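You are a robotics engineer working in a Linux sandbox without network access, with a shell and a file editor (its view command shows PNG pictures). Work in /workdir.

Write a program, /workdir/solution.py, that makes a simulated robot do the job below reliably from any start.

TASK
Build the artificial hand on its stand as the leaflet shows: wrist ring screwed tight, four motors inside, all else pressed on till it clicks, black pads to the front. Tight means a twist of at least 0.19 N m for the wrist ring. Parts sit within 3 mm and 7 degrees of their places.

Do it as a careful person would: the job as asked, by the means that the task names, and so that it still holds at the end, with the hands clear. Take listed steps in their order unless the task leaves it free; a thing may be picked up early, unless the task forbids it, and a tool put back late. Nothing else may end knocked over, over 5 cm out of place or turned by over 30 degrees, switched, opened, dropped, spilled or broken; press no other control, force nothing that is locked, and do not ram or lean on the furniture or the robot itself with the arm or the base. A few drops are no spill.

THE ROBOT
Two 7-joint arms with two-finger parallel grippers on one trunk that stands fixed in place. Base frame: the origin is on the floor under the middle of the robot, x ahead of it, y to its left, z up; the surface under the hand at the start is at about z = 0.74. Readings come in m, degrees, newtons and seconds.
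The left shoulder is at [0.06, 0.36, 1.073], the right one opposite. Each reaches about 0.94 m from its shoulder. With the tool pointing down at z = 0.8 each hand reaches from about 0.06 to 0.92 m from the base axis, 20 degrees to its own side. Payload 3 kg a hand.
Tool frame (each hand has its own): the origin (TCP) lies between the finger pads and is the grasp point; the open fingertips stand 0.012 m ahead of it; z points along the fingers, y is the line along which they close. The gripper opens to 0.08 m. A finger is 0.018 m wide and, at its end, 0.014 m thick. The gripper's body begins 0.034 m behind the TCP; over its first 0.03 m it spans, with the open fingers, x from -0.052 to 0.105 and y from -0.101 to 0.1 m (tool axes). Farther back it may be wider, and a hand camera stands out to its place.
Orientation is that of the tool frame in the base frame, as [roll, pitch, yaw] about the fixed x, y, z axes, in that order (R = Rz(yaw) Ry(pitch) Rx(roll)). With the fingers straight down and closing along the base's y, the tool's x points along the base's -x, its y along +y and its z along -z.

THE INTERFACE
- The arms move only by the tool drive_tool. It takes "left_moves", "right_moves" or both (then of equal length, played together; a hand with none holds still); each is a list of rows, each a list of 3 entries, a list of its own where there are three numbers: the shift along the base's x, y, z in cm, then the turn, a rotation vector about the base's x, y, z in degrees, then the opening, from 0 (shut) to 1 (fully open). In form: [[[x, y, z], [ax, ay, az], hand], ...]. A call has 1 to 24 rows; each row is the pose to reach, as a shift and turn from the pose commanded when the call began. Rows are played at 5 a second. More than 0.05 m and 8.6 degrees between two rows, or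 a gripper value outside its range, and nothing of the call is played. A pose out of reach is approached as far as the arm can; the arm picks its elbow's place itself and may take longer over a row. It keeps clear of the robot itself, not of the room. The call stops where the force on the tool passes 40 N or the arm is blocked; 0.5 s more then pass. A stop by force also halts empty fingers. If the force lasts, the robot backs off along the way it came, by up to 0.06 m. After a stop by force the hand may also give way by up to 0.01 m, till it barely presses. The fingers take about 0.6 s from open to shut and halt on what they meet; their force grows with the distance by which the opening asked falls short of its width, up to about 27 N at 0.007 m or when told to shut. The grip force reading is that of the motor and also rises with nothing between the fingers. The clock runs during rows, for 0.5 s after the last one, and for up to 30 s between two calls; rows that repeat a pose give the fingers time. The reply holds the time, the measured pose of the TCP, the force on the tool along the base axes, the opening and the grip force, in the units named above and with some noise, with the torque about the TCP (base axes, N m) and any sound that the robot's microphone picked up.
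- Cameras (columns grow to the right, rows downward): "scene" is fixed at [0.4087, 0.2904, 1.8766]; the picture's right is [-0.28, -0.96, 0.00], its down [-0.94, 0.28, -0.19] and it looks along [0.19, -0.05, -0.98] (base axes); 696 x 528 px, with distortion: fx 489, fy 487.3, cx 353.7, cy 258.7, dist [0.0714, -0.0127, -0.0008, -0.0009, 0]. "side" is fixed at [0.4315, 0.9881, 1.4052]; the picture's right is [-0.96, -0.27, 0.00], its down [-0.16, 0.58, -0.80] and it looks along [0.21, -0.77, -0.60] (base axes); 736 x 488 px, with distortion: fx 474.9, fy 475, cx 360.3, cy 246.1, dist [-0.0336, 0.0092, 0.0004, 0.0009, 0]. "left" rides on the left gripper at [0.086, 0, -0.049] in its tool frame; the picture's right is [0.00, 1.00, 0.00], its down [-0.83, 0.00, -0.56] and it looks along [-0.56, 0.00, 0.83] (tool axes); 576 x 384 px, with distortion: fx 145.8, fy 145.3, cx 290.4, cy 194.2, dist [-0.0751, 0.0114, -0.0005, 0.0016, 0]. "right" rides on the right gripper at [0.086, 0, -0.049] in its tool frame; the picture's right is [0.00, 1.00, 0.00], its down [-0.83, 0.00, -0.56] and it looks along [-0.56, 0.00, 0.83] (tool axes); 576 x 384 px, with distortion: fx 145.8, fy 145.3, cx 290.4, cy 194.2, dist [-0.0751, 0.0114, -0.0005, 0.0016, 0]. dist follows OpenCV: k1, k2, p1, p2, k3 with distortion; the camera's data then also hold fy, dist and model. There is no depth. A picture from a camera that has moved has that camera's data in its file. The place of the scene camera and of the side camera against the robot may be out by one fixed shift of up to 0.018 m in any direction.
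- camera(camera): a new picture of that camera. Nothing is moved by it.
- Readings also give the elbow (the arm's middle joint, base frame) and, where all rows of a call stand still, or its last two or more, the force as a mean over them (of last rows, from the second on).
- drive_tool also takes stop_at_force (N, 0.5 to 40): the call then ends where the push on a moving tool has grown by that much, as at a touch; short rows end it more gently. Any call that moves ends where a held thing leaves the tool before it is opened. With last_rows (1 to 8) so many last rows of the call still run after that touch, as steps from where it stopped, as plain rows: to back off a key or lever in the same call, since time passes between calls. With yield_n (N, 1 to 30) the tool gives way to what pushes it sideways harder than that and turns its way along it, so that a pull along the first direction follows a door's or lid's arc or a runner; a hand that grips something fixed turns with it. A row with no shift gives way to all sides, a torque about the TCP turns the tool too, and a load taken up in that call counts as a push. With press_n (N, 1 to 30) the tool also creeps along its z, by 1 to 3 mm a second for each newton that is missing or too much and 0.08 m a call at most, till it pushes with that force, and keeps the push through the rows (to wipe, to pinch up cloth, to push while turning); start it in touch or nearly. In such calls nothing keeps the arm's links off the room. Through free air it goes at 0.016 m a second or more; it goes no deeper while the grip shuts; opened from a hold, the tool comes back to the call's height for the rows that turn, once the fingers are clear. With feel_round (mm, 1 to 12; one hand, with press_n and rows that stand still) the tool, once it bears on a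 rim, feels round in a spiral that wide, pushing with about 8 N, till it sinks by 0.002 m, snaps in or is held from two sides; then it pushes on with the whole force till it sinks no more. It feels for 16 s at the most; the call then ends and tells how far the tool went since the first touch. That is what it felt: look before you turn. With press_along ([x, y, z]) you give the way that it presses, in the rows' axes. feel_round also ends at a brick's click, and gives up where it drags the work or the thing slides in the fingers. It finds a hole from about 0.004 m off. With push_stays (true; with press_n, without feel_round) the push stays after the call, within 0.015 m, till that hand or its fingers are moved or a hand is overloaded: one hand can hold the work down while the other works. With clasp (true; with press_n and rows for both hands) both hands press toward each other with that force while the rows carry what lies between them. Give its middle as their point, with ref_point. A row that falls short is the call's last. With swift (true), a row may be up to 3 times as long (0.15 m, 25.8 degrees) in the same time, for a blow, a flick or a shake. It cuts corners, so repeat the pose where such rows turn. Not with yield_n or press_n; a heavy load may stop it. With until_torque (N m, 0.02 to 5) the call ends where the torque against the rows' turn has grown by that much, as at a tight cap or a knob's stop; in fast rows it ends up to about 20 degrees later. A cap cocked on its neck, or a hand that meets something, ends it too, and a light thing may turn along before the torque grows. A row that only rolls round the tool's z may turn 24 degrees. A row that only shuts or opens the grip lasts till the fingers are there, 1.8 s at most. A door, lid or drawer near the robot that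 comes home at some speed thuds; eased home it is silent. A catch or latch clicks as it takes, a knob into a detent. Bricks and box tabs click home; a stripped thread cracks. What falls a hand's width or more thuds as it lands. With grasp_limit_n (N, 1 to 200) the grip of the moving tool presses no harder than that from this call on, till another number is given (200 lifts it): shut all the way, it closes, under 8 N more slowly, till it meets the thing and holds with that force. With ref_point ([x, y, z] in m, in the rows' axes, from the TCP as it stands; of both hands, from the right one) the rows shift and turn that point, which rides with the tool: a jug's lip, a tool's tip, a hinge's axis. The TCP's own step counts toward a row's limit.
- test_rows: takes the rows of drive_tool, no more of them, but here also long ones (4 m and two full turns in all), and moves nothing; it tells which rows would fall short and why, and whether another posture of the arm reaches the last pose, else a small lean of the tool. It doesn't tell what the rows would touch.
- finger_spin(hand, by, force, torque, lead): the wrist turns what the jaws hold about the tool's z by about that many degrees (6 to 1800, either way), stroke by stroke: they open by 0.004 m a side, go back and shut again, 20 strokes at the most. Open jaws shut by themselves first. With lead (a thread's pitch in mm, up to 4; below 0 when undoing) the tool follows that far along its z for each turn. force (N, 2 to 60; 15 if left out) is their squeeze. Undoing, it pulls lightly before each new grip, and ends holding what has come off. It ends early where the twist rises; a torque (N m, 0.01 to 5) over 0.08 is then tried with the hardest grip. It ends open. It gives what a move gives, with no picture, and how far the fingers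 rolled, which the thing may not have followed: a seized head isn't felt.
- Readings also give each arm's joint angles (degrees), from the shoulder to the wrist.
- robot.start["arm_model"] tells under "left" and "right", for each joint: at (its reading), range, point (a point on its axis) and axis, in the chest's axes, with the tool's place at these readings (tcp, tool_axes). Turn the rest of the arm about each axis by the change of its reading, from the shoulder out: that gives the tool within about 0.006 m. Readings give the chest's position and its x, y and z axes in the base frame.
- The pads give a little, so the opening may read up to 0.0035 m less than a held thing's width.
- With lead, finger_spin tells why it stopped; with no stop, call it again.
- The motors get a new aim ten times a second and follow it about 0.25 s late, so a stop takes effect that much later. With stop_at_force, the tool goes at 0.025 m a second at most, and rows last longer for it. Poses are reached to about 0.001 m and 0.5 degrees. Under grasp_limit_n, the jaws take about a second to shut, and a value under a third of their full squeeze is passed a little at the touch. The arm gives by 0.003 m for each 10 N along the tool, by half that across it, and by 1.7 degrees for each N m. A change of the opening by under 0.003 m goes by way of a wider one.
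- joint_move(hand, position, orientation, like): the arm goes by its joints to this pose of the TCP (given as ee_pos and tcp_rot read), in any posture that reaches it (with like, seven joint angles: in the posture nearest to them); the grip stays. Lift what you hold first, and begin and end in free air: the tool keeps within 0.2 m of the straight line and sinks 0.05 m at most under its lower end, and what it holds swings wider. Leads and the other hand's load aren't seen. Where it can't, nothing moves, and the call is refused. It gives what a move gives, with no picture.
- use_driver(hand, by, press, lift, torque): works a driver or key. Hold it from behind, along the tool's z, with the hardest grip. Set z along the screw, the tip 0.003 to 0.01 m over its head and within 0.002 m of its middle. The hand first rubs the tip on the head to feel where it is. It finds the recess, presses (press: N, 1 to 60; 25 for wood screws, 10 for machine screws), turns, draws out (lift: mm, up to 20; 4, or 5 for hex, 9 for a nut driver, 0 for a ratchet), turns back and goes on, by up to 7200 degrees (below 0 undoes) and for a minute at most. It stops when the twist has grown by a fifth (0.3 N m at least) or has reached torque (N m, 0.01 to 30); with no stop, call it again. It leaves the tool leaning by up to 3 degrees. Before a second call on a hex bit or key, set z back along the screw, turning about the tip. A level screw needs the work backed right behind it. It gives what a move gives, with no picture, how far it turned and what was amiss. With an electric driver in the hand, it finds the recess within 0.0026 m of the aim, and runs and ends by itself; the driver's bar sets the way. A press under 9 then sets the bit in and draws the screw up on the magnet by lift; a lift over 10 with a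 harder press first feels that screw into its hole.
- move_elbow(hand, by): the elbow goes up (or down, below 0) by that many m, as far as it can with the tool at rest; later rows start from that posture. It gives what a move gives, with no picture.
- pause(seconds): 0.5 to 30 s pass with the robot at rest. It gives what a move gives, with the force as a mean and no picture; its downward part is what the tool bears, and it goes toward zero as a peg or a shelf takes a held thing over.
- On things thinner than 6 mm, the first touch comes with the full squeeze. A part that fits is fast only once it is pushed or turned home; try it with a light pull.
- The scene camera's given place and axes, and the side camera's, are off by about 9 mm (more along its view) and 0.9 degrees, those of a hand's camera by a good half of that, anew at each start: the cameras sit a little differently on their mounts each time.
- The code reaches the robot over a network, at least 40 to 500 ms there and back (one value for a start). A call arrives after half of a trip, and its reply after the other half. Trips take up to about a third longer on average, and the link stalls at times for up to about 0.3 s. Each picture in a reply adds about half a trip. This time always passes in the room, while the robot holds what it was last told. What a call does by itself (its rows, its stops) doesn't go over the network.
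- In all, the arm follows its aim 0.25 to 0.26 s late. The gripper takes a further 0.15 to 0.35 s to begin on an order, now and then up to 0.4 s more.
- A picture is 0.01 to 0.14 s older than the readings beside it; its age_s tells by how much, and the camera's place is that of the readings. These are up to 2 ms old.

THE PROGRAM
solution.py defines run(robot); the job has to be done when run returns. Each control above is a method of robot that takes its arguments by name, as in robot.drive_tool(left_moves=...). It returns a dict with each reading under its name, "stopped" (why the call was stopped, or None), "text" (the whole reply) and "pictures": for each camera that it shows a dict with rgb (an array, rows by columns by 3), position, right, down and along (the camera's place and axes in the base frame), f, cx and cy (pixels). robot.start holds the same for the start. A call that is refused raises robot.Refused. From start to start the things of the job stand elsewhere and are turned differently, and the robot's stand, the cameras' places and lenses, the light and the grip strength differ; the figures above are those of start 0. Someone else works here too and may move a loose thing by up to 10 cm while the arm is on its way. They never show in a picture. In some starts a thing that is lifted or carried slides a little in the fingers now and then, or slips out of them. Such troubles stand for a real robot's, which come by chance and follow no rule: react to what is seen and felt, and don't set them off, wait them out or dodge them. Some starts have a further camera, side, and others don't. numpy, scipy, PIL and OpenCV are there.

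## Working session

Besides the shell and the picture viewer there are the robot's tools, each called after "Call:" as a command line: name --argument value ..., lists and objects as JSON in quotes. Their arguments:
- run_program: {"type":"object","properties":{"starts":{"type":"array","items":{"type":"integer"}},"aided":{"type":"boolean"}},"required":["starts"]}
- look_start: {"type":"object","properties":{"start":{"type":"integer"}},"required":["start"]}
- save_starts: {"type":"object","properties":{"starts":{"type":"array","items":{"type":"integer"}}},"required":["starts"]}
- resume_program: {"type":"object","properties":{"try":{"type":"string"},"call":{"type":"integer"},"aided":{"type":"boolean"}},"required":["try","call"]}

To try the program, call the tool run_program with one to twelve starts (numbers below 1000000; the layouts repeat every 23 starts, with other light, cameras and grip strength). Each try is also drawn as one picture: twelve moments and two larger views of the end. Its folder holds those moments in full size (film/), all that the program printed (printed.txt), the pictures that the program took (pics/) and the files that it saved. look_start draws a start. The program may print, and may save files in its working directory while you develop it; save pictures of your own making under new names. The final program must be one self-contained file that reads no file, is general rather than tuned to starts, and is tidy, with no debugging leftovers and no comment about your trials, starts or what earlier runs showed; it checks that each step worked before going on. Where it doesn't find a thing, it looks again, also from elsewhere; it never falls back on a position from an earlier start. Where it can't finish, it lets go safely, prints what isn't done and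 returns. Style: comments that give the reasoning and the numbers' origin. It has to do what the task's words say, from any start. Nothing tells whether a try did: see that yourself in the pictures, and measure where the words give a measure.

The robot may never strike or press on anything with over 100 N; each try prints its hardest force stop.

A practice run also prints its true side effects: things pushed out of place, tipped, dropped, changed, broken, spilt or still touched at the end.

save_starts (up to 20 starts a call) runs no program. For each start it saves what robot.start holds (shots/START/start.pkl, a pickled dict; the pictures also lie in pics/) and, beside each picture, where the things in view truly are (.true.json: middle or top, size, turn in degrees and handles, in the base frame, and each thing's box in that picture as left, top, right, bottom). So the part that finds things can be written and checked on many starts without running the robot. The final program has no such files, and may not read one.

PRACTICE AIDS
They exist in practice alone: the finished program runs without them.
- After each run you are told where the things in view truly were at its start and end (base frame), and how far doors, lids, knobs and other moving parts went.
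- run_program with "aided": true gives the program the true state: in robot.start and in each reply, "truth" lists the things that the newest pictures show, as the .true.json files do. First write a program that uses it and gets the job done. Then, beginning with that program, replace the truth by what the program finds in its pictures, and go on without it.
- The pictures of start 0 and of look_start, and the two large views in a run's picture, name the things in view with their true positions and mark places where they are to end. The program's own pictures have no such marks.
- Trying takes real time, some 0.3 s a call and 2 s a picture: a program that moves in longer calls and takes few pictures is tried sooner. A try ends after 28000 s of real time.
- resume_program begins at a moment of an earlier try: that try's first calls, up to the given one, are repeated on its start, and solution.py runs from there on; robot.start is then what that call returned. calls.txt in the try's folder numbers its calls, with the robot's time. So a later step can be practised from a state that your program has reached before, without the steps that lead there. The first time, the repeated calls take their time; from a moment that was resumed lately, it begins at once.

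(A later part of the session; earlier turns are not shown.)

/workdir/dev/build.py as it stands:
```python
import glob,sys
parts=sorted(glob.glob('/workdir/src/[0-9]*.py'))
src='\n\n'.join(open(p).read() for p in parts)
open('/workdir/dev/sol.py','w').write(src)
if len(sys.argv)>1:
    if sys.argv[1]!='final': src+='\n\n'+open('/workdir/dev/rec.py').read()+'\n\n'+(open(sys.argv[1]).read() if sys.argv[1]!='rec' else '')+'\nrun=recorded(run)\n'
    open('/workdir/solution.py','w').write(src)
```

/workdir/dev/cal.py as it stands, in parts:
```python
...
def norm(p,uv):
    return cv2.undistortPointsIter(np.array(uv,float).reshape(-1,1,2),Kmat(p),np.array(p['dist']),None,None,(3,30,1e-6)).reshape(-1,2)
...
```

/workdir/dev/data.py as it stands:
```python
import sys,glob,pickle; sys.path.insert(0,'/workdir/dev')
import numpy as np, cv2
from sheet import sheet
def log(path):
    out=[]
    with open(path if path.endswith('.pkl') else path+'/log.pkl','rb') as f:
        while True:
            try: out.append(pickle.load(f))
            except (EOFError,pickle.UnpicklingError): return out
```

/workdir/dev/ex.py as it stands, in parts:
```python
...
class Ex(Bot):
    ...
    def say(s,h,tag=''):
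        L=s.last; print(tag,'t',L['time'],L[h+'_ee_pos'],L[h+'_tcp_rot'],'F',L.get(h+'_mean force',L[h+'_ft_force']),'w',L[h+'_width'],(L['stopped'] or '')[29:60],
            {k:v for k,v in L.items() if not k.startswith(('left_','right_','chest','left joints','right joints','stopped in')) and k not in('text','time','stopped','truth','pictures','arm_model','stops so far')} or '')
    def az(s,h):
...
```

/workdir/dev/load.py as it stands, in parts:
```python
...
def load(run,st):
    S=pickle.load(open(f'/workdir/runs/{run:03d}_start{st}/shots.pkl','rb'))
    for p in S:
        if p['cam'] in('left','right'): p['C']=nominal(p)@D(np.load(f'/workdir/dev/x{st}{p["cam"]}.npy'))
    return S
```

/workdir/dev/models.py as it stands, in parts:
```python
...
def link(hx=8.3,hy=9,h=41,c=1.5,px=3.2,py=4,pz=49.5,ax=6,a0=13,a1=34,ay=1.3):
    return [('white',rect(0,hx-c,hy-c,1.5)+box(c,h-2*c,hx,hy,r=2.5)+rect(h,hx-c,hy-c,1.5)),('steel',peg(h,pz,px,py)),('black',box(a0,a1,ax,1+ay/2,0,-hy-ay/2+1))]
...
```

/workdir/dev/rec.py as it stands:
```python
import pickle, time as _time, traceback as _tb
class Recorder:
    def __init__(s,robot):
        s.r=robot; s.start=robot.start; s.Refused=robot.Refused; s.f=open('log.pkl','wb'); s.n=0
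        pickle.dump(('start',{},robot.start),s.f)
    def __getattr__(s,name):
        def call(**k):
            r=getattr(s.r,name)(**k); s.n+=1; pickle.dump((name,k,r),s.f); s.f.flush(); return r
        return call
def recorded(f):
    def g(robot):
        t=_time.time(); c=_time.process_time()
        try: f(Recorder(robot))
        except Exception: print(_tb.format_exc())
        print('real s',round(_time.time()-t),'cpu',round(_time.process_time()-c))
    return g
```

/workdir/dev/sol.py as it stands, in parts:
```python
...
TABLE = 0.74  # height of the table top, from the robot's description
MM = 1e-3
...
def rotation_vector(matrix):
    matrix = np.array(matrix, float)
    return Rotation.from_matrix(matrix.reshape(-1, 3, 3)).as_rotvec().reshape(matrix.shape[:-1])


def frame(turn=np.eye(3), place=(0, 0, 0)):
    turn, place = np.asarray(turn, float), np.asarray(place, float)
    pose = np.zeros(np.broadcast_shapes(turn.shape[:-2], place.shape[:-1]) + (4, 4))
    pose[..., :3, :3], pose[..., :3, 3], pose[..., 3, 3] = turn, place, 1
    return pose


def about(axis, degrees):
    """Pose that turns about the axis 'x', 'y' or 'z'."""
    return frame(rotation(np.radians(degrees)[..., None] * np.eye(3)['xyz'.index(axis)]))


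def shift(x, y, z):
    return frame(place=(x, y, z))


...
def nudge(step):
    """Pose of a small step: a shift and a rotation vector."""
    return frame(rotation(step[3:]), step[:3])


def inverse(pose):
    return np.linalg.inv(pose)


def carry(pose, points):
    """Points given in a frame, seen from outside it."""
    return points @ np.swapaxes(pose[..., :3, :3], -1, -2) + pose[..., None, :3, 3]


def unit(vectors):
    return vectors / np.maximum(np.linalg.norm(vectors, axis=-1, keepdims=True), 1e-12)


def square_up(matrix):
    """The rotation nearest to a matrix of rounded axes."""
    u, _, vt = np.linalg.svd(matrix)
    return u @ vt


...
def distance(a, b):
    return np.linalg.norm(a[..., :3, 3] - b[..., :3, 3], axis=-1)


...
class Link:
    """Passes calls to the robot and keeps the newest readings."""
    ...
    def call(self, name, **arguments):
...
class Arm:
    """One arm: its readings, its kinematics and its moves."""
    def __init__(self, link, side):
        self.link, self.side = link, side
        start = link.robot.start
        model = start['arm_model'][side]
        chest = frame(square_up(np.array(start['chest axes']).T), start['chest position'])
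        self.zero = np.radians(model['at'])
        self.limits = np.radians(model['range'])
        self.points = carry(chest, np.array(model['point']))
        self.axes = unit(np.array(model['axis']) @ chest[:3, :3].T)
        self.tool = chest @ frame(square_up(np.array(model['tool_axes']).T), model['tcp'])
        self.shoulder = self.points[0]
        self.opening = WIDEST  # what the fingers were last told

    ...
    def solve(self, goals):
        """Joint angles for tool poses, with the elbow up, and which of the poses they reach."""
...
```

```bash
cd /workdir/src && cat > 30_shapes.py <<'E'
# ------------------------------------------------------------------------------------------
# Shapes. A thing is a set of convex pieces, each of one material.
# ------------------------------------------------------------------------------------------

def rect(z, half_x, half_y, radius=0, x=0, y=0):
    """Corners of a level rectangle, rounded by `radius`."""
    arc = np.radians([0, 45, 90]) if radius else [0]
    return [(x + a * (half_x - radius + radius * np.cos(t)), y + b * (half_y - radius + radius * np.sin(t)), z)
            for a in (-1, 1) for b in (-1, 1) for t in arc]


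def block(z0, z1, half_x, half_y, radius=0, x=0, y=0):
    return rect(z0, half_x, half_y, radius, x, y) + rect(z1, half_x, half_y, radius, x, y)


def circle(z, radius, x=0, sides=20):
    radius *= 1 + (np.pi / sides) ** 2 / 3  # so that the polygon is as wide as the circle on average
    return [(x + radius * np.cos(t), radius * np.sin(t), z) for t in np.arange(sides) * 2 * np.pi / sides]


def rod(z0, z1, radius, x=0, sides=20):
    return circle(z0, radius, x, sides) + circle(z1, radius, x, sides)


def peg(z0, z1, x=0, y=0, half_x=3.3, half_y=4.4):
    return 'steel', block(z0, z1 - 0.8, half_x, half_y, 0, x, y) + rect(z1, half_x - 0.8, half_y - 0.8, 0, x, y)


class Shape:
    """Convex pieces, given as (material, corners in mm)."""

    def __init__(self, pieces):
        self.materials = np.array([material for material, _ in pieces] + ['none'])
        self.pieces = [np.array(corners, float) * MM for _, corners in pieces]
        self.hulls = [ConvexHull(corners) for corners in self.pieces]
        self.first_plane, planes, edges, edge_planes, edge_piece = [], [], [], [], []
        for k, hull in enumerate(self.hulls):
            rounded = np.round(hull.equations * [1e3, 1e3, 1e3, 1e5])
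            _, kept, face = np.unique(rounded, axis=0, return_index=True, return_inverse=True)
            face = face.ravel() + len(planes)
            for f, (triangle, neighbours) in enumerate(zip(hull.simplices, hull.neighbors)):
                for corner, other in enumerate(neighbours):
                    if other > f and face[f] != face[other]:
                        edges.append(hull.points[np.delete(triangle, corner)])
                        edge_planes.append((face[f], face[other]))
                        edge_piece.append(k)
            self.first_plane.append(len(planes))
            planes.extend(hull.equations[kept])
        self.planes, self.edges = np.array(planes), np.array(edges)
        self.edge_planes, self.edge_piece = np.array(edge_planes), np.array(edge_piece)
        self.corners = np.vstack(self.pieces)
        self.middle = (self.corners.min(0) + self.corners.max(0)) / 2
        self.radius = np.linalg.norm(self.corners - self.middle, axis=1).max()

    def cast(self, origin, rays):
        """The piece that each ray meets first (-1: none), and after how many of its lengths."""
        rate = (rays @ self.planes[:, :3].T).astype(np.float32)
        rate[rate == 0] = 1e-12
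        t = -(self.planes[:, :3] @ origin + self.planes[:, 3]).astype(np.float32) / rate
        enter = np.maximum.reduceat(np.where(rate < 0, t, -np.inf), self.first_plane, 1)
        leave = np.minimum.reduceat(np.where(rate > 0, t, np.inf), self.first_plane, 1)
        enter = np.where((enter < leave) & (enter > 0), enter, np.inf)
        t = enter.min(1)
        return np.where(np.isfinite(t), enter.argmin(1), -1), t

    def depth_inside(self, points):
        """How deep each point lies in the shape; below 0 outside."""
        return -np.maximum.reduceat(points @ self.planes[:, :3].T + self.planes[:, 3], self.first_plane, 1).min(1)

    def outline(self, eye, step):
        """Points, `step` apart, where one material ends as seen from `eye`.

        Also gives the outward direction at each, and the materials inside and outside.
        """
        facing = self.planes[:, :3] @ eye + self.planes[:, 3] > 0
        edge = np.flatnonzero(facing[self.edge_planes[:, 0]] != facing[self.edge_planes[:, 1]])
        a, b = self.edges[edge, 0], self.edges[edge, 1]
        across = np.cross(b - a, a - eye)
        length = np.linalg.norm(across, axis=1) / np.linalg.norm(a - eye, axis=1)
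        ends = np.cumsum(length)
        at = np.arange(step / 2, ends[-1], step)
        i = np.searchsorted(ends, at)
        points = b[i] - ((ends[i] - at) / length[i])[:, None] * (b - a)[i]
        outward, edge = unit(across[i]), edge[i]
        outward *= np.sign((outward * self.planes[self.edge_planes[edge], :3].sum(1)).sum(1))[:, None]
        inner, _ = self.cast(eye, points - 0.3 * MM * outward - eye)
        outer, t = self.cast(eye, points + 0.4 * MM * outward - eye)
        seen = (inner == self.edge_piece[edge]) & (self.materials[inner] != self.materials[outer])
        seen &= t > 1 - 4 * MM / np.linalg.norm(points - eye, axis=1)
        return points[seen], outward[seen], self.materials[inner[seen]], self.materials[outer[seen]]

    def skin(self, spacing):
        """Points spread evenly over the outside, one for each `spacing` squared: places, normals, materials."""
        triangles = np.vstack([hull.points[hull.simplices] for hull in self.hulls])
        normals = np.vstack([hull.equations[:, :3] for hull in self.hulls])
        materials = np.repeat(self.materials[:-1], [len(hull.simplices) for hull in self.hulls])
        sides = triangles[:, 1:] - triangles[:, :1]
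        ends = np.cumsum(np.linalg.norm(np.cross(sides[:, 0], sides[:, 1]), axis=1) / 2)
        i = np.searchsorted(ends, np.arange(spacing ** 2 / 2, ends[-1], spacing ** 2))
        weights = np.arange(len(i))[:, None] * [0.7548777, 0.5698403] % 1  # a sequence that fills a square evenly
        weights = np.where(weights.sum(1, keepdims=True) > 1, 1 - weights, weights)
        points = triangles[i, 0] + (weights[..., None] * sides[i]).sum(1)
        outside = self.depth_inside(points + 0.02 * MM * normals[i]) < 0
        return points[outside], normals[i][outside], materials[i][outside]


# The sizes were measured by fitting these outlines to close pictures of each part. A part's own
# frame has its origin under the foot, z up and the black pad towards -y; the thumb is on the +x side.
PITCH = 21  # between the fingers, and between the motors
ROW = (np.arange(4) - 1.5) * PITCH
KNUCKLES = (19.8, 23.8, 26.8, 23.8)  # tops of the bar's four blocks

STAND = Shape([
    ('steel', rod(0, 11, 59.5, sides=40) + circle(12, 58.5, sides=40)),
    ('steel', rod(12, 36, 19)), ('steel', rod(36, 51, 14.2)), peg(51, 74, half_x=9, half_y=6),
    ('black', block(11, 12.3, 21.5, 5.5, y=-44.2))])  # the label FRONT
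RING = Shape([('blue', rod(0, 20, 22, sides=24)), ('any', rod(-0.05, 20.05, 15, sides=24))])
PALM = Shape([
    ('white', rect(0, 24.6, 13.9, 4) + rect(33.7, 42.8, 16, 4) + rect(69, 43.6, 15.4, 4)
     + rect(72.4, 43.4, 14.6, 4) + rect(74.8, 41, 12.2, 2)),
    ('black', rect(17.4, 18, 3, y=-15.2) + rect(37.4, 32, 3, y=-15.2) + rect(65.3, 33.7, 3, y=-15.2)),
    ('dark', block(33, 55, 19.7, 11.15, y=24.15)), ('black', block(54, 55.05, 16.9, 7, y=25.5)),  # battery pocket
    ('white', block(25.3, 31, 19.55, 12, 3, 49.55, -3.1) + rect(32.5, 18, 10.5, 2, 49.55, -3.1)
     + rect(5, 2, 10, 0, 29, -3.1)), peg(32.5, 42.4, 58.4, -3.1)]  # the thumb's ledge
    + [('black', rod(73.8, 74.85, 6.2, x, 12)) for x in ROW])
MOTOR = Shape([('any', rod(0, 22.5, 6, sides=16)), ('gold', rod(22.5, 33, 6, sides=16) + circle(34, 5, sides=16))])
BAR = Shape([
    ('dark', rect(0, 41.8, 12.8, 1.5) + block(2.1, 16.5, 43.9, 14.9, 3) + rect(18.6, 41.8, 12.8, 1.5)),
    ('black', block(3.1, 15, 38.8, 2.35, y=-15.25))]
    + [('dark', block(17.6, top, 9.2, 10, x=x)) for x, top in zip(ROW, KNUCKLES)]
    + [peg(top, top + 9.9, x) for x, top in zip(ROW, KNUCKLES)])
BATTERY = Shape([('orange', block(0, 45, 16, 6.2)), ('black', block(22, 37, 13, 6.4))])
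THUMB_LINK = Shape([
    ('yellow', rect(0, 8.8, 8.8, 1.5) + block(1.5, 11, 10.3, 10.3, 2.5)),
    ('yellow', rect(11, 10.3, 10.3, 2.5) + rect(32, 10.2, 10.3, 2.5, 11) + rect(33.5, 8.7, 8.8, 1.5, 11)),
    peg(33.5, 43.8, 12), ('black', rect(13.9, 7.1, 1.5, 0, 1.3, -9.9) + rect(27.6, 7.1, 1.5, 0, 9.4, -9.9))])
THUMB_TIP = Shape([
    ('yellow', block(0, 9, 10, 10, 2)),
    ('yellow', rect(9, 10, 10, 2) + rect(24, 10, 10, 2, y=-2) + rect(32, 8, 8, 2, y=-4) + rect(36, 5, 5, 2, y=-5)),
    ('black', rect(12, 7, 1.5, y=-10) + rect(32, 7, 1.5, y=-12))])
LINK = Shape([
    ('white', rect(0, 7.5, 7.5, 1.5) + block(1.5, 37, 9, 9, 2.5) + rect(40, 7.5, 7.5, 1.5)),
    peg(40, 50), ('black', block(14, 34, 6, 1.8, y=-8.8))])
TIP = Shape([
    ('white', block(0, 10.7, 8.9, 8.7, 2)),
    ('white', rect(10.7, 8.9, 8.7, 2) + rect(28.3, 8.8, 8.9, 2, y=-2.2) + rect(40, 7.4, 7, 2, y=-6)
     + rect(44, 4.4, 3.9, 2, y=-7.9)),
    ('black', rect(14.6, 5.9, 1.5, y=-8.9) + rect(40.2, 5.9, 1.5, y=-12.9))])


def finger_pieces(opening):
    """Both fingers in the tool frame: they reach 12 mm past the TCP and widen towards the gripper's body."""
    pieces = []
    for side in (-1, 1):
        inner = opening / MM / 2
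        pieces += [('robot', block(-9, 12, 9, 7, y=side * (inner + 7))),
                   ('robot', rect(-9, 9.5, 7, y=side * (inner + 9)) + block(-34, -20, 10.5, 8, y=side * (inner + 20)))]
    return pieces


# The rest of the hand in the tool frame, measured with the other hand's camera.
HAND_PIECES = [
    ('robot', rect(-34, 19, 101, 10) + rect(-95, 31, 101, 15) + rect(-105, 31, 80, 15)),  # body
    ('robot', block(-82, -45, 11, 16, x=-41)),  # plug
    ('robot', rod(-175, -105, 46, sides=16)), ('robot', block(-160, -115, 25, 30, 10, y=-62))]  # wrist
CAMERA_PIECES = [('robot', rect(-48, 3, 14, x=94) + rect(-68, 18, 14, x=93) + rect(-84, 3, 14, x=90)),
                 ('robot', block(-100, -84, 3, 10, x=32) + block(-80, -64, 3, 10, x=80))]
E
cat > 40_views.py <<'E'
# ------------------------------------------------------------------------------------------
# Pictures of the hand cameras, and the fit of a shape's outline to their edges
# ------------------------------------------------------------------------------------------

class Camera:
    """The camera on one hand. `error` is how it truly sits on its mount, found from its own pictures."""

    def __init__(self, arm):
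        self.arm = arm
        picture = arm.link.robot.start['pictures'][arm.side]
        self.size = np.array(picture['rgb'].shape[1::-1])
        self.matrix = np.array([[picture['f'], 0, picture['cx']], [0, picture['fy'], picture['cy']], [0, 0, 1]])
        self.distortion = np.array(picture['dist'], float)
        self.error = np.eye(4)
        self.mounts = []
        self.table_colour = None
        self.hand_depths = {}
        columns, rows = np.meshgrid(*map(np.arange, self.size))
        self.rays = self.directions(np.stack([columns, rows], -1)).astype(np.float32)

    def directions(self, pixels):
        flat = cv2.undistortPointsIter(pixels.reshape(-1, 1, 2).astype(float), self.matrix, self.distortion,
                                       None, None, (cv2.TERM_CRITERIA_COUNT, 20, 0))[:, 0]
        return unit(np.c_[flat, np.ones(len(flat))]).reshape(pixels.shape[:-1] + (3,))

    def project(self, points):
        """Pixels of points in the camera's frame. Points behind it land far outside the picture."""
        depth = np.maximum(points[..., 2], 1 * MM)
        x, y = points[..., 0] / depth, points[..., 1] / depth
        k1, k2, p1, p2, k3 = self.distortion.tolist()
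        (fx, _, cx), (_, fy, cy), _ = self.matrix.tolist()
        r2 = np.minimum(x * x + y * y, 25)
        scale = 1 + r2 * (k1 + r2 * (k2 + r2 * k3))
        return np.stack([fx * (x * scale + 2 * p1 * x * y + p2 * (r2 + 2 * x * x)) + cx,
                         fy * (y * scale + 2 * p2 * x * y + p1 * (r2 + 2 * y * y)) + cy], -1)

    @property
    def mount(self):
        """The camera's stated pose in the tool frame, averaged over the rounded readings."""
        mean = np.mean(self.mounts, 0)
        return frame(square_up(mean[:3, :3]), mean[:3, 3])

    def hand_depth(self, width):
        """For each pixel, the distance to the hand itself; endless where the view is free."""
        key = round(width / MM)
        if key not in self.hand_depths:
            hand, pose = Shape(finger_pieces(key * MM) + HAND_PIECES[:1]), self.mount @ self.error
            rays = self.rays[::2, ::2] @ pose[:3, :3].T
            depth = hand.cast(pose[:3, 3], rays.reshape(-1, 3))[1].reshape(rays.shape[:2])
            depth = ndimage.minimum_filter(depth, 5)  # a margin for the blur and the model's roughness
            self.hand_depths[key] = cv2.resize(depth, tuple(self.size), interpolation=cv2.INTER_NEAREST)
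        return self.hand_depths[key]

    def shoot(self):
        picture = self.arm.link.call('camera', camera=self.arm.side)['pictures'][self.arm.side]
        view = View(self, picture)
        self.mounts.append(inverse(self.arm.pose) @ view.stated)
        return view


class View:
    def __init__(self, camera, picture):
        self.camera, self.rgb, self.width = camera, picture['rgb'], camera.arm.width
        axes = np.array([picture['right'], picture['down'], picture['along']]).T
        self.stated = frame(square_up(axes), picture['position'])

    @property
    def pose(self):
        return self.stated @ self.camera.error

    @property
    def tool(self):
        return self.stated @ inverse(self.camera.mount)

    def locate(self, points, depth=None):
        """Where points of the base frame show: flat pixel index, distance, and whether they are in sight."""
        pose = self.pose.astype(np.float32)
        local = (points.astype(np.float32) - pose[:3, 3]) @ pose[:3, :3]
        pixels = np.rint(self.camera.project(local)).astype(int)
        column, row = pixels[..., 0], pixels[..., 1]
        width, height = self.camera.size
        inside = (column > 2) & (row > 2) & (column < width - 3) & (row < height - 3)
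        index = np.where(inside, row * width + column, 0)
        span = np.sqrt((local * local).sum(-1))
        if depth is None:
            depth = self.camera.hand_depth(self.width)
        return index, span, inside & (span < depth.ravel()[index] + 3 * MM)


def edge_offsets(view, pixels, normals, reach, inner, outer):
    """Looks across each outline point for the nearest strong edge: its offset in pixels and a weight."""
    steps = np.arange(-reach - 1, reach + 1.01, 0.5)
    profile = 0
    for aside in (-0.6, 0.6):
        at = (pixels + aside * normals[:, ::-1] * [1, -1])[:, None] + steps[:, None] * normals[:, None]
        profile = profile + cv2.remap(view.rgb, *at.astype(np.float32).transpose(2, 0, 1), cv2.INTER_CUBIC) / 2
    change, steps = profile[:, 2:] - profile[:, :-2], steps[1:-1]
    light = change.mean(-1)
    hue = np.linalg.norm(change - light[..., None], axis=-1)
    # Next to a black piece only an edge that is dark on that side counts.
    light = np.where((inner == 'black')[:, None], np.maximum(light, 0), light)
    light = np.where((outer == 'black')[:, None], np.minimum(light, 0), light)
    strength = np.hypot(light, 2 * hue)
    peak = (strength[:, 1:-1] >= strength[:, :-2]) & (strength[:, 1:-1] > strength[:, 2:])
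    merit = peak * np.sqrt(strength[:, 1:-1]) * np.exp(-0.5 * (steps[1:-1] / (0.7 * reach)) ** 2)
    k, i = merit.argmax(1) + 1, np.arange(len(pixels))
    before, top, after = strength[i, k - 1], strength[i, k], strength[i, k + 1]
    offsets = steps[k] + np.clip(0.25 * (before - after) / np.minimum(before - 2 * top + after, -1e-6), -0.5, 0.5)
    return offsets, peak.any(1) * top ** 2 / (top ** 2 + 10 ** 2)  # the grain is a few grey levels


def measure_outline(shape, pose, view, reach, others=()):
    """Compares the outline of a shape with a picture. `others` are things that may hide it.

    Gives the outline points (base frame), how fast their offsets change as they move, the
    offsets in pixels and their weights.
    """
    camera, eye = view.camera, view.pose[:3, 3]
    own_eye = carry(inverse(pose), eye[None])[0]
    step = 2 * np.linalg.norm(own_eye - shape.middle) / camera.matrix[0, 0]
    points, outward, inner, outer = shape.outline(own_eye, max(step, shape.radius / 25))
    points, outward = carry(pose, points), outward @ pose[:3, :3].T
    seen = view.locate(points)[2]
    sight = unit(carry(pose, shape.middle[None])[0] - eye)
    for other in others:
        if np.linalg.norm(np.cross(other.middle - eye, sight)) < shape.radius + other.shape.radius:
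            back = inverse(other.pose)
            origin = carry(back, eye[None])[0]
            seen &= other.shape.cast(origin, carry(back, points) - origin)[1] > 0.99
    if not seen.any():
        return np.zeros((0, 3)), np.zeros((0, 3)), np.zeros(0), np.zeros(0)
    points, outward = points[seen], outward[seen]
    probes = camera.project(carry(inverse(view.pose), points[:, None] + 1e-5 * np.eye(4, 3)))
    pixels, rates = probes[:, 3], (probes[:, :3] - probes[:, 3:]) / 1e-5
    along = (np.cross(outward, points - eye)[..., None] * rates).sum(1)
    normals = unit(along[:, ::-1] * [1, -1])
    rates = (rates * normals[:, None]).sum(2)
    sign = np.sign((rates * outward).sum(1))[:, None]
    return (points, sign * rates) + edge_offsets(view, pixels, sign * normals, reach, inner[seen], outer[seen])


def trust(offsets, weights, reach):
    """Weights that let stray edges count little and no single picture count too much."""
    weights = weights / (1 + (offsets / (reach / 3)) ** 2)
    return weights * min(1, 60 / max(weights.sum(), 1e-9))


def moved_about(pose, centre, step):
    """A pose after a small step, given in the base's axes and turning about `centre`."""
    return shift(*centre) @ nudge(step) @ shift(*-centre) @ pose


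def fit_outline(shape, pose, views, others=(), spread=(10, 10, 10, 10, 10, 20), reaches=(4, 3, 2, 2, 1.5), axes=np.eye(3)):
    """Moves a shape until its outline lies on the edges of the pictures.

    `spread` tells how far it may be off along and about `axes`, in mm and degrees. Returns the
    pose, and the share of the outline that has an edge within a pixel.
    """
    basis = np.kron(np.eye(2), axes) * np.r_[np.array(spread[:3]) * MM, np.radians(spread[3:])]
    gone, support = np.zeros(6), 0
    for reach in reaches:
        centre = carry(pose, shape.middle[None])[0]
        normal, right, near = np.eye(6), -gone, []
        for view in views:
            points, rates, offsets, weights = measure_outline(shape, pose, view, reach, others)
            rows = np.c_[rates, np.cross(points - centre, rates)] @ basis
            near.extend((np.abs(offsets) < 1) * weights)
            weights = trust(offsets, weights, reach)
            normal, right = normal + rows.T @ (weights[:, None] * rows), right + rows.T @ (weights * offsets)
        step = np.linalg.solve(normal, right)
        pose, gone, support = moved_about(pose, centre, basis @ step), gone + step, np.sum(near) / (len(near) + 5)
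    return pose, support


def match_features(views):
    """Pairs of rays that meet the same feature in two pictures: (i, j, rays in i, rays in j)."""
    sift, features = cv2.SIFT_create(contrastThreshold=0.02, enable_precise_upscale=True), []
    for view in views:
        free = ndimage.binary_erosion(np.isinf(view.camera.hand_depth(view.width)), iterations=10)
        marks, codes = sift.detectAndCompute(cv2.cvtColor(view.rgb, cv2.COLOR_RGB2GRAY), free.astype(np.uint8))
        small = [k for k, mark in enumerate(marks) if mark.size < 8]  # large blobs shift with the perspective
        features.append((view.camera.directions(np.array([marks[k].pt for k in small])), codes[small])
                        if len(small) > 5 else None)
    pairs = []
    for i, j in itertools.combinations(range(len(views)), 2):
        if features[i] and features[j] and 0.02 < distance(views[i].pose, views[j].pose) < 0.45:
            both = cv2.BFMatcher().knnMatch(features[i][1], features[j][1], k=2)
            clear = np.array([(a.queryIdx, a.trainIdx) for a, b in both if a.distance < 0.7 * b.distance])
            if len(clear) >= 4:
                pairs.append((i, j, features[i][0][clear[:, 0]], features[j][0][clear[:, 1]]))
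    return pairs


def ray_pairs(views, pairs):
    """Matched rays in the base frame: origins and directions of the first and of the second ones."""
    poses = np.array([view.pose for view in views])
    first, second = (poses[np.concatenate([[pair[k]] * len(pair[2]) for pair in pairs])] for k in (0, 1))
    a, b = (np.vstack([pair[k] for pair in pairs])[..., None] for k in (2, 3))
    return first[:, :3, 3], (first[:, :3, :3] @ a)[..., 0], second[:, :3, 3], (second[:, :3, :3] @ b)[..., 0]


def ray_gaps(o1, d1, o2, d2):
    """The angle by which two rays miss each other."""
    n1, n2 = np.cross(o1 - o2, d1), np.cross(o1 - o2, d2)
    return (n1 * d2).sum(1) / np.sqrt((n1 ** 2).sum(1) + (n2 ** 2).sum(1))


MOUNT_SPREAD = np.r_[[5 * MM] * 3, np.radians([0.5] * 3)]  # of a hand camera, from the robot's description


def calibrate_on_features(cameras, views):
    """Finds how the cameras sit on their mounts, so that matched rays meet. Returns where they meet."""
    pairs = match_features(views)

    def misses(steps):
        for camera, step in zip(cameras, steps.reshape(-1, 6)):
            camera.error = nudge(step * MOUNT_SPREAD)
        return np.r_[cameras[0].matrix[0, 0] * ray_gaps(*ray_pairs(views, pairs)), 0.1 * steps]

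    steps = np.zeros(6 * len(cameras))
    for tolerance in (2, 0.6, 0.25):  # pixels
        steps = least_squares(misses, steps, loss='cauchy', f_scale=tolerance, max_nfev=25).x
    good = np.abs(misses(steps)[:-len(steps)]) < 0.6
    for camera in cameras:
        camera.hand_depths.clear()
    o1, d1, o2, d2 = ray_pairs(views, pairs)
    across = np.cross(d1, d2)
    sine = np.linalg.norm(across, axis=1)
    span = (np.cross(o2 - o1, d2) * across).sum(1) / np.maximum(sine, 1e-6) ** 2
    return (o1 + span[:, None] * d1)[good & (sine > 0.15) & (span > 0.03)]


def calibrate_on_things(cameras, things):
    """Refines the cameras' mounts together with the poses of things, from the outlines in their pictures."""
    size = 6 * len(cameras)
    for reach in (2.5, 2, 1.5, 1.5):
        prior = np.r_[np.tile(MOUNT_SPREAD, len(cameras)), np.tile([0.01, 0.01, 0.01, 1e-5, 1e-5, 0.3], len(things))]
        normal, right = np.diag(prior ** -2), np.zeros(len(prior))
        for k, thing in enumerate(things):
            for view in thing.views:
                others = [other for other in things if other is not thing]
                points, rates, offsets, weights = measure_outline(thing.shape, thing.pose, view, reach, others)
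                axes, eye = view.pose[:3, :3], view.pose[:3, 3]
                rows = np.c_[-rates @ axes, -np.cross(points - eye, rates) @ axes, rates, np.cross(points - thing.middle, rates)]
                index = np.r_[6 * cameras.index(view.camera) + np.arange(6), size + 6 * k + np.arange(6)]
                weights = trust(offsets, weights, reach)
                normal[np.ix_(index, index)] += rows.T @ (weights[:, None] * rows)
                right[index] += rows.T @ (weights * offsets)
        steps = np.linalg.solve(normal, right).reshape(-1, 6)
        for camera, step in zip(cameras, steps):
            camera.error = camera.error @ nudge(step)
        for thing, step in zip(things, steps[len(cameras):]):
            thing.pose = moved_about(thing.pose, thing.middle, step)
E
cd ../dev; python build.py; cat >> data.py <<'E'
import sol, time
from sol import *
np.set_printoptions(precision=4,suppress=True,linewidth=200)
RUNS={int(p.split('start')[-1]):p for p in sorted(glob.glob('/workdir/runs/01[789]_start*'))}
class Replay:
    class Refused(Exception): pass
    def __init__(s,L): s.L=L; s.start=L[0][2]; s.i=1
    def camera(s,camera): return s.L[s.i][2]
def survey(st):
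    L=log(RUNS[st]); R=Replay(L); link=Link(R); arms={s:Arm(link,s) for s in('left','right')}; cams={s:Camera(a) for s,a in arms.items()}; V=[]; truth=None
    for i,(n,k,r) in enumerate(L):
        if 'left_ee_pos' in r: link.readings=r
        if n=='camera' and k['camera'] in cams: R.i=i; V.append(cams[k['camera']].shoot())
        if n=='camera' and k['camera']=='scene': truth=r['truth']
    return link,arms,cams,V,truth
def vec(M): return np.round(np.r_[M[:3,3]*1e3,np.degrees(rotation_vector(M[:3,:3]))],2)
E
cat > t.py <<'E'
from data import *
class Th:
    def __init__(s,shape,pose): s.shape=shape; s.pose=pose
    @property
    def middle(s): return carry(s.pose,s.shape.middle[None])[0]
SH={'finger motor':MOTOR,'wrist ring':RING,'hand palm':PALM,'knuckle bar':BAR,'finger link':LINK,'fingertip':TIP,'thumb link':THUMB_LINK}
out={}
for st in sorted(RUNS):
    t0=time.time(); link,arms,cams,V,truth=survey(st); C=list(cams.values())
    P=calibrate_on_features(C,V); e0=[c.error for c in C]; t1=time.time()
    th=[]
    for t in truth:
        if t['tilt']>2 or (st==1 and t['name']=='hand palm'): continue
        sh=SH[t['name']]; T=Th(sh,shift(*t['centre'])@about('z',t['yaw'])@shift(*-sh.middle)); T.name=t['name']; T.true=T.pose
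        T.views=[v for v in V if np.linalg.norm(v.pose[:3,3]-T.middle)<0.30]; th.append(T)
    calibrate_on_things(C,th)
    d=np.array([(T.middle-carry(T.true,T.shape.middle[None])[0])*1e3 for T in th])
    print(st,len(P),'L',vec(inverse(e0[0])@C[0].error),'R',vec(inverse(e0[1])@C[1].error),'mean',d.mean(0).round(1),'sd',d.std(0).round(1),round(t1-t0,1),round(time.time()-t1,1))
    out[st]=dict(err=[c.error for c in C],P=P,things=[(T.name,T.pose) for T in th])
print(C[0].mount, np.std([vec(inverse(C[0].mount)@m) for m in C[0].mounts],0))
pickle.dump(out,open('cal.pkl','wb'))
E
python t.py
```

```text
0 822 L [-0.09  0.43 -1.1  -0.03  0.01  0.03] R [-0.53  0.42 -0.62  0.02  0.1   0.04] mean [0.  0.1 0.3] sd [0.3 0.2 0.4] 1.3 0.5
1 339 L [-0.05  1.36 -2.2   0.07 -0.01 -0.06] R [-0.3   1.74 -2.84  0.21  0.01 -0.09] mean [-0.4 -0.2  0.4] sd [0.4 0.4 0.3] 1.2 0.4
2 343 L [ 0.07  1.55 -1.66  0.12 -0.03 -0.02] R [-0.73 -2.9  -1.05 -0.48  0.1   0.21] mean [-0.1  0.1 -0. ] sd [0.4 0.4 1. ] 1.1 0.5
3 721 L [-0.25 -0.08  0.52  0.05  0.04 -0.07] R [-0.1  -1.41  0.49 -0.17  0.05  0.04] mean [ 0.  -0.  -1.5] sd [0.4 0.4 0.6] 1.2 0.5
4 353 L [-0.26 -0.16 -0.94 -0.05  0.07 -0.01] R [ 0.06  0.41  1.2  -0.02  0.03 -0.21] mean [-0.4  0.1 -0.5] sd [0.3 0.3 0.5] 1.4 0.5
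5 422 L [ 1.04 -0.32 -0.23 -0.06 -0.18 -0.02] R [ 1.37 -0.02 -1.02  0.04 -0.31  0.09] mean [ 0.2 -0.1 -0.2] sd [0.4 0.4 0.5] 1.1 0.5
6 437 L [-0.21 -0.34 -0.44  0.02  0.02 -0.09] R [-0.02  0.13 -0.37 -0.05  0.03 -0.2 ] mean [-0.1 -0.2 -1. ] sd [0.6 0.4 0.4] 1.3 0.5
7 422 L [-0.17 -0.5   0.11 -0.09  0.02 -0.01] R [ 0.17 -0.72  0.03 -0.21 -0.03  0.  ] mean [-0.1  0.2 -0.4] sd [0.5 0.3 0.3] 1.2 0.5
8 891 L [ 0.38 -0.19 -0.23 -0.04 -0.06 -0.02] R [ 0.34 -0.3   0.31 -0.01 -0.04 -0.01] mean [ 0.1 -0.1 -0.2] sd [0.4 0.3 0.3] 1.3 0.5
9 745 L [ 0.13 -0.31  0.27  0.   -0.01 -0.05] R [ 1.16  0.45  0.13  0.17 -0.16 -0.11] mean [-0.1 -0.2 -1. ] sd [0.3 0.4 0.3] 1.2 0.5
10 419 L [ 0.42  0.29 -1.04 -0.01 -0.15  0.04] R [-1.26  0.46 -0.34  0.06  0.07 -0.  ] mean [-0.4  0.4 -0.6] sd [0.4 0.3 0.4] 1.3 0.6
11 622 L [ 0.35 -0.09 -0.27 -0.02 -0.1   0.05] R [ 0.28  0.38 -0.55  0.04 -0.05 -0.03] mean [ 0.1  0.2 -1.1] sd [0.4 0.4 0.4] 1.2 0.5
12 643 L [ 0.3   0.27 -1.08 -0.04 -0.04 -0.  ] R [ 0.2   0.6  -1.48  0.07 -0.   -0.  ] mean [-0.3 -0.4 -0.7] sd [0.4 0.5 0.6] 1.2 0.5
[[-0.0003 -0.827  -0.5622  0.086 ]
 [ 1.     -0.     -0.0004  0.    ]
 [ 0.0003 -0.5622  0.827  -0.0478]
 [ 0.      0.      0.      1.    ]] [0.3045 0.5259 0.2457 0.0404 0.0442 0.0441]
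```

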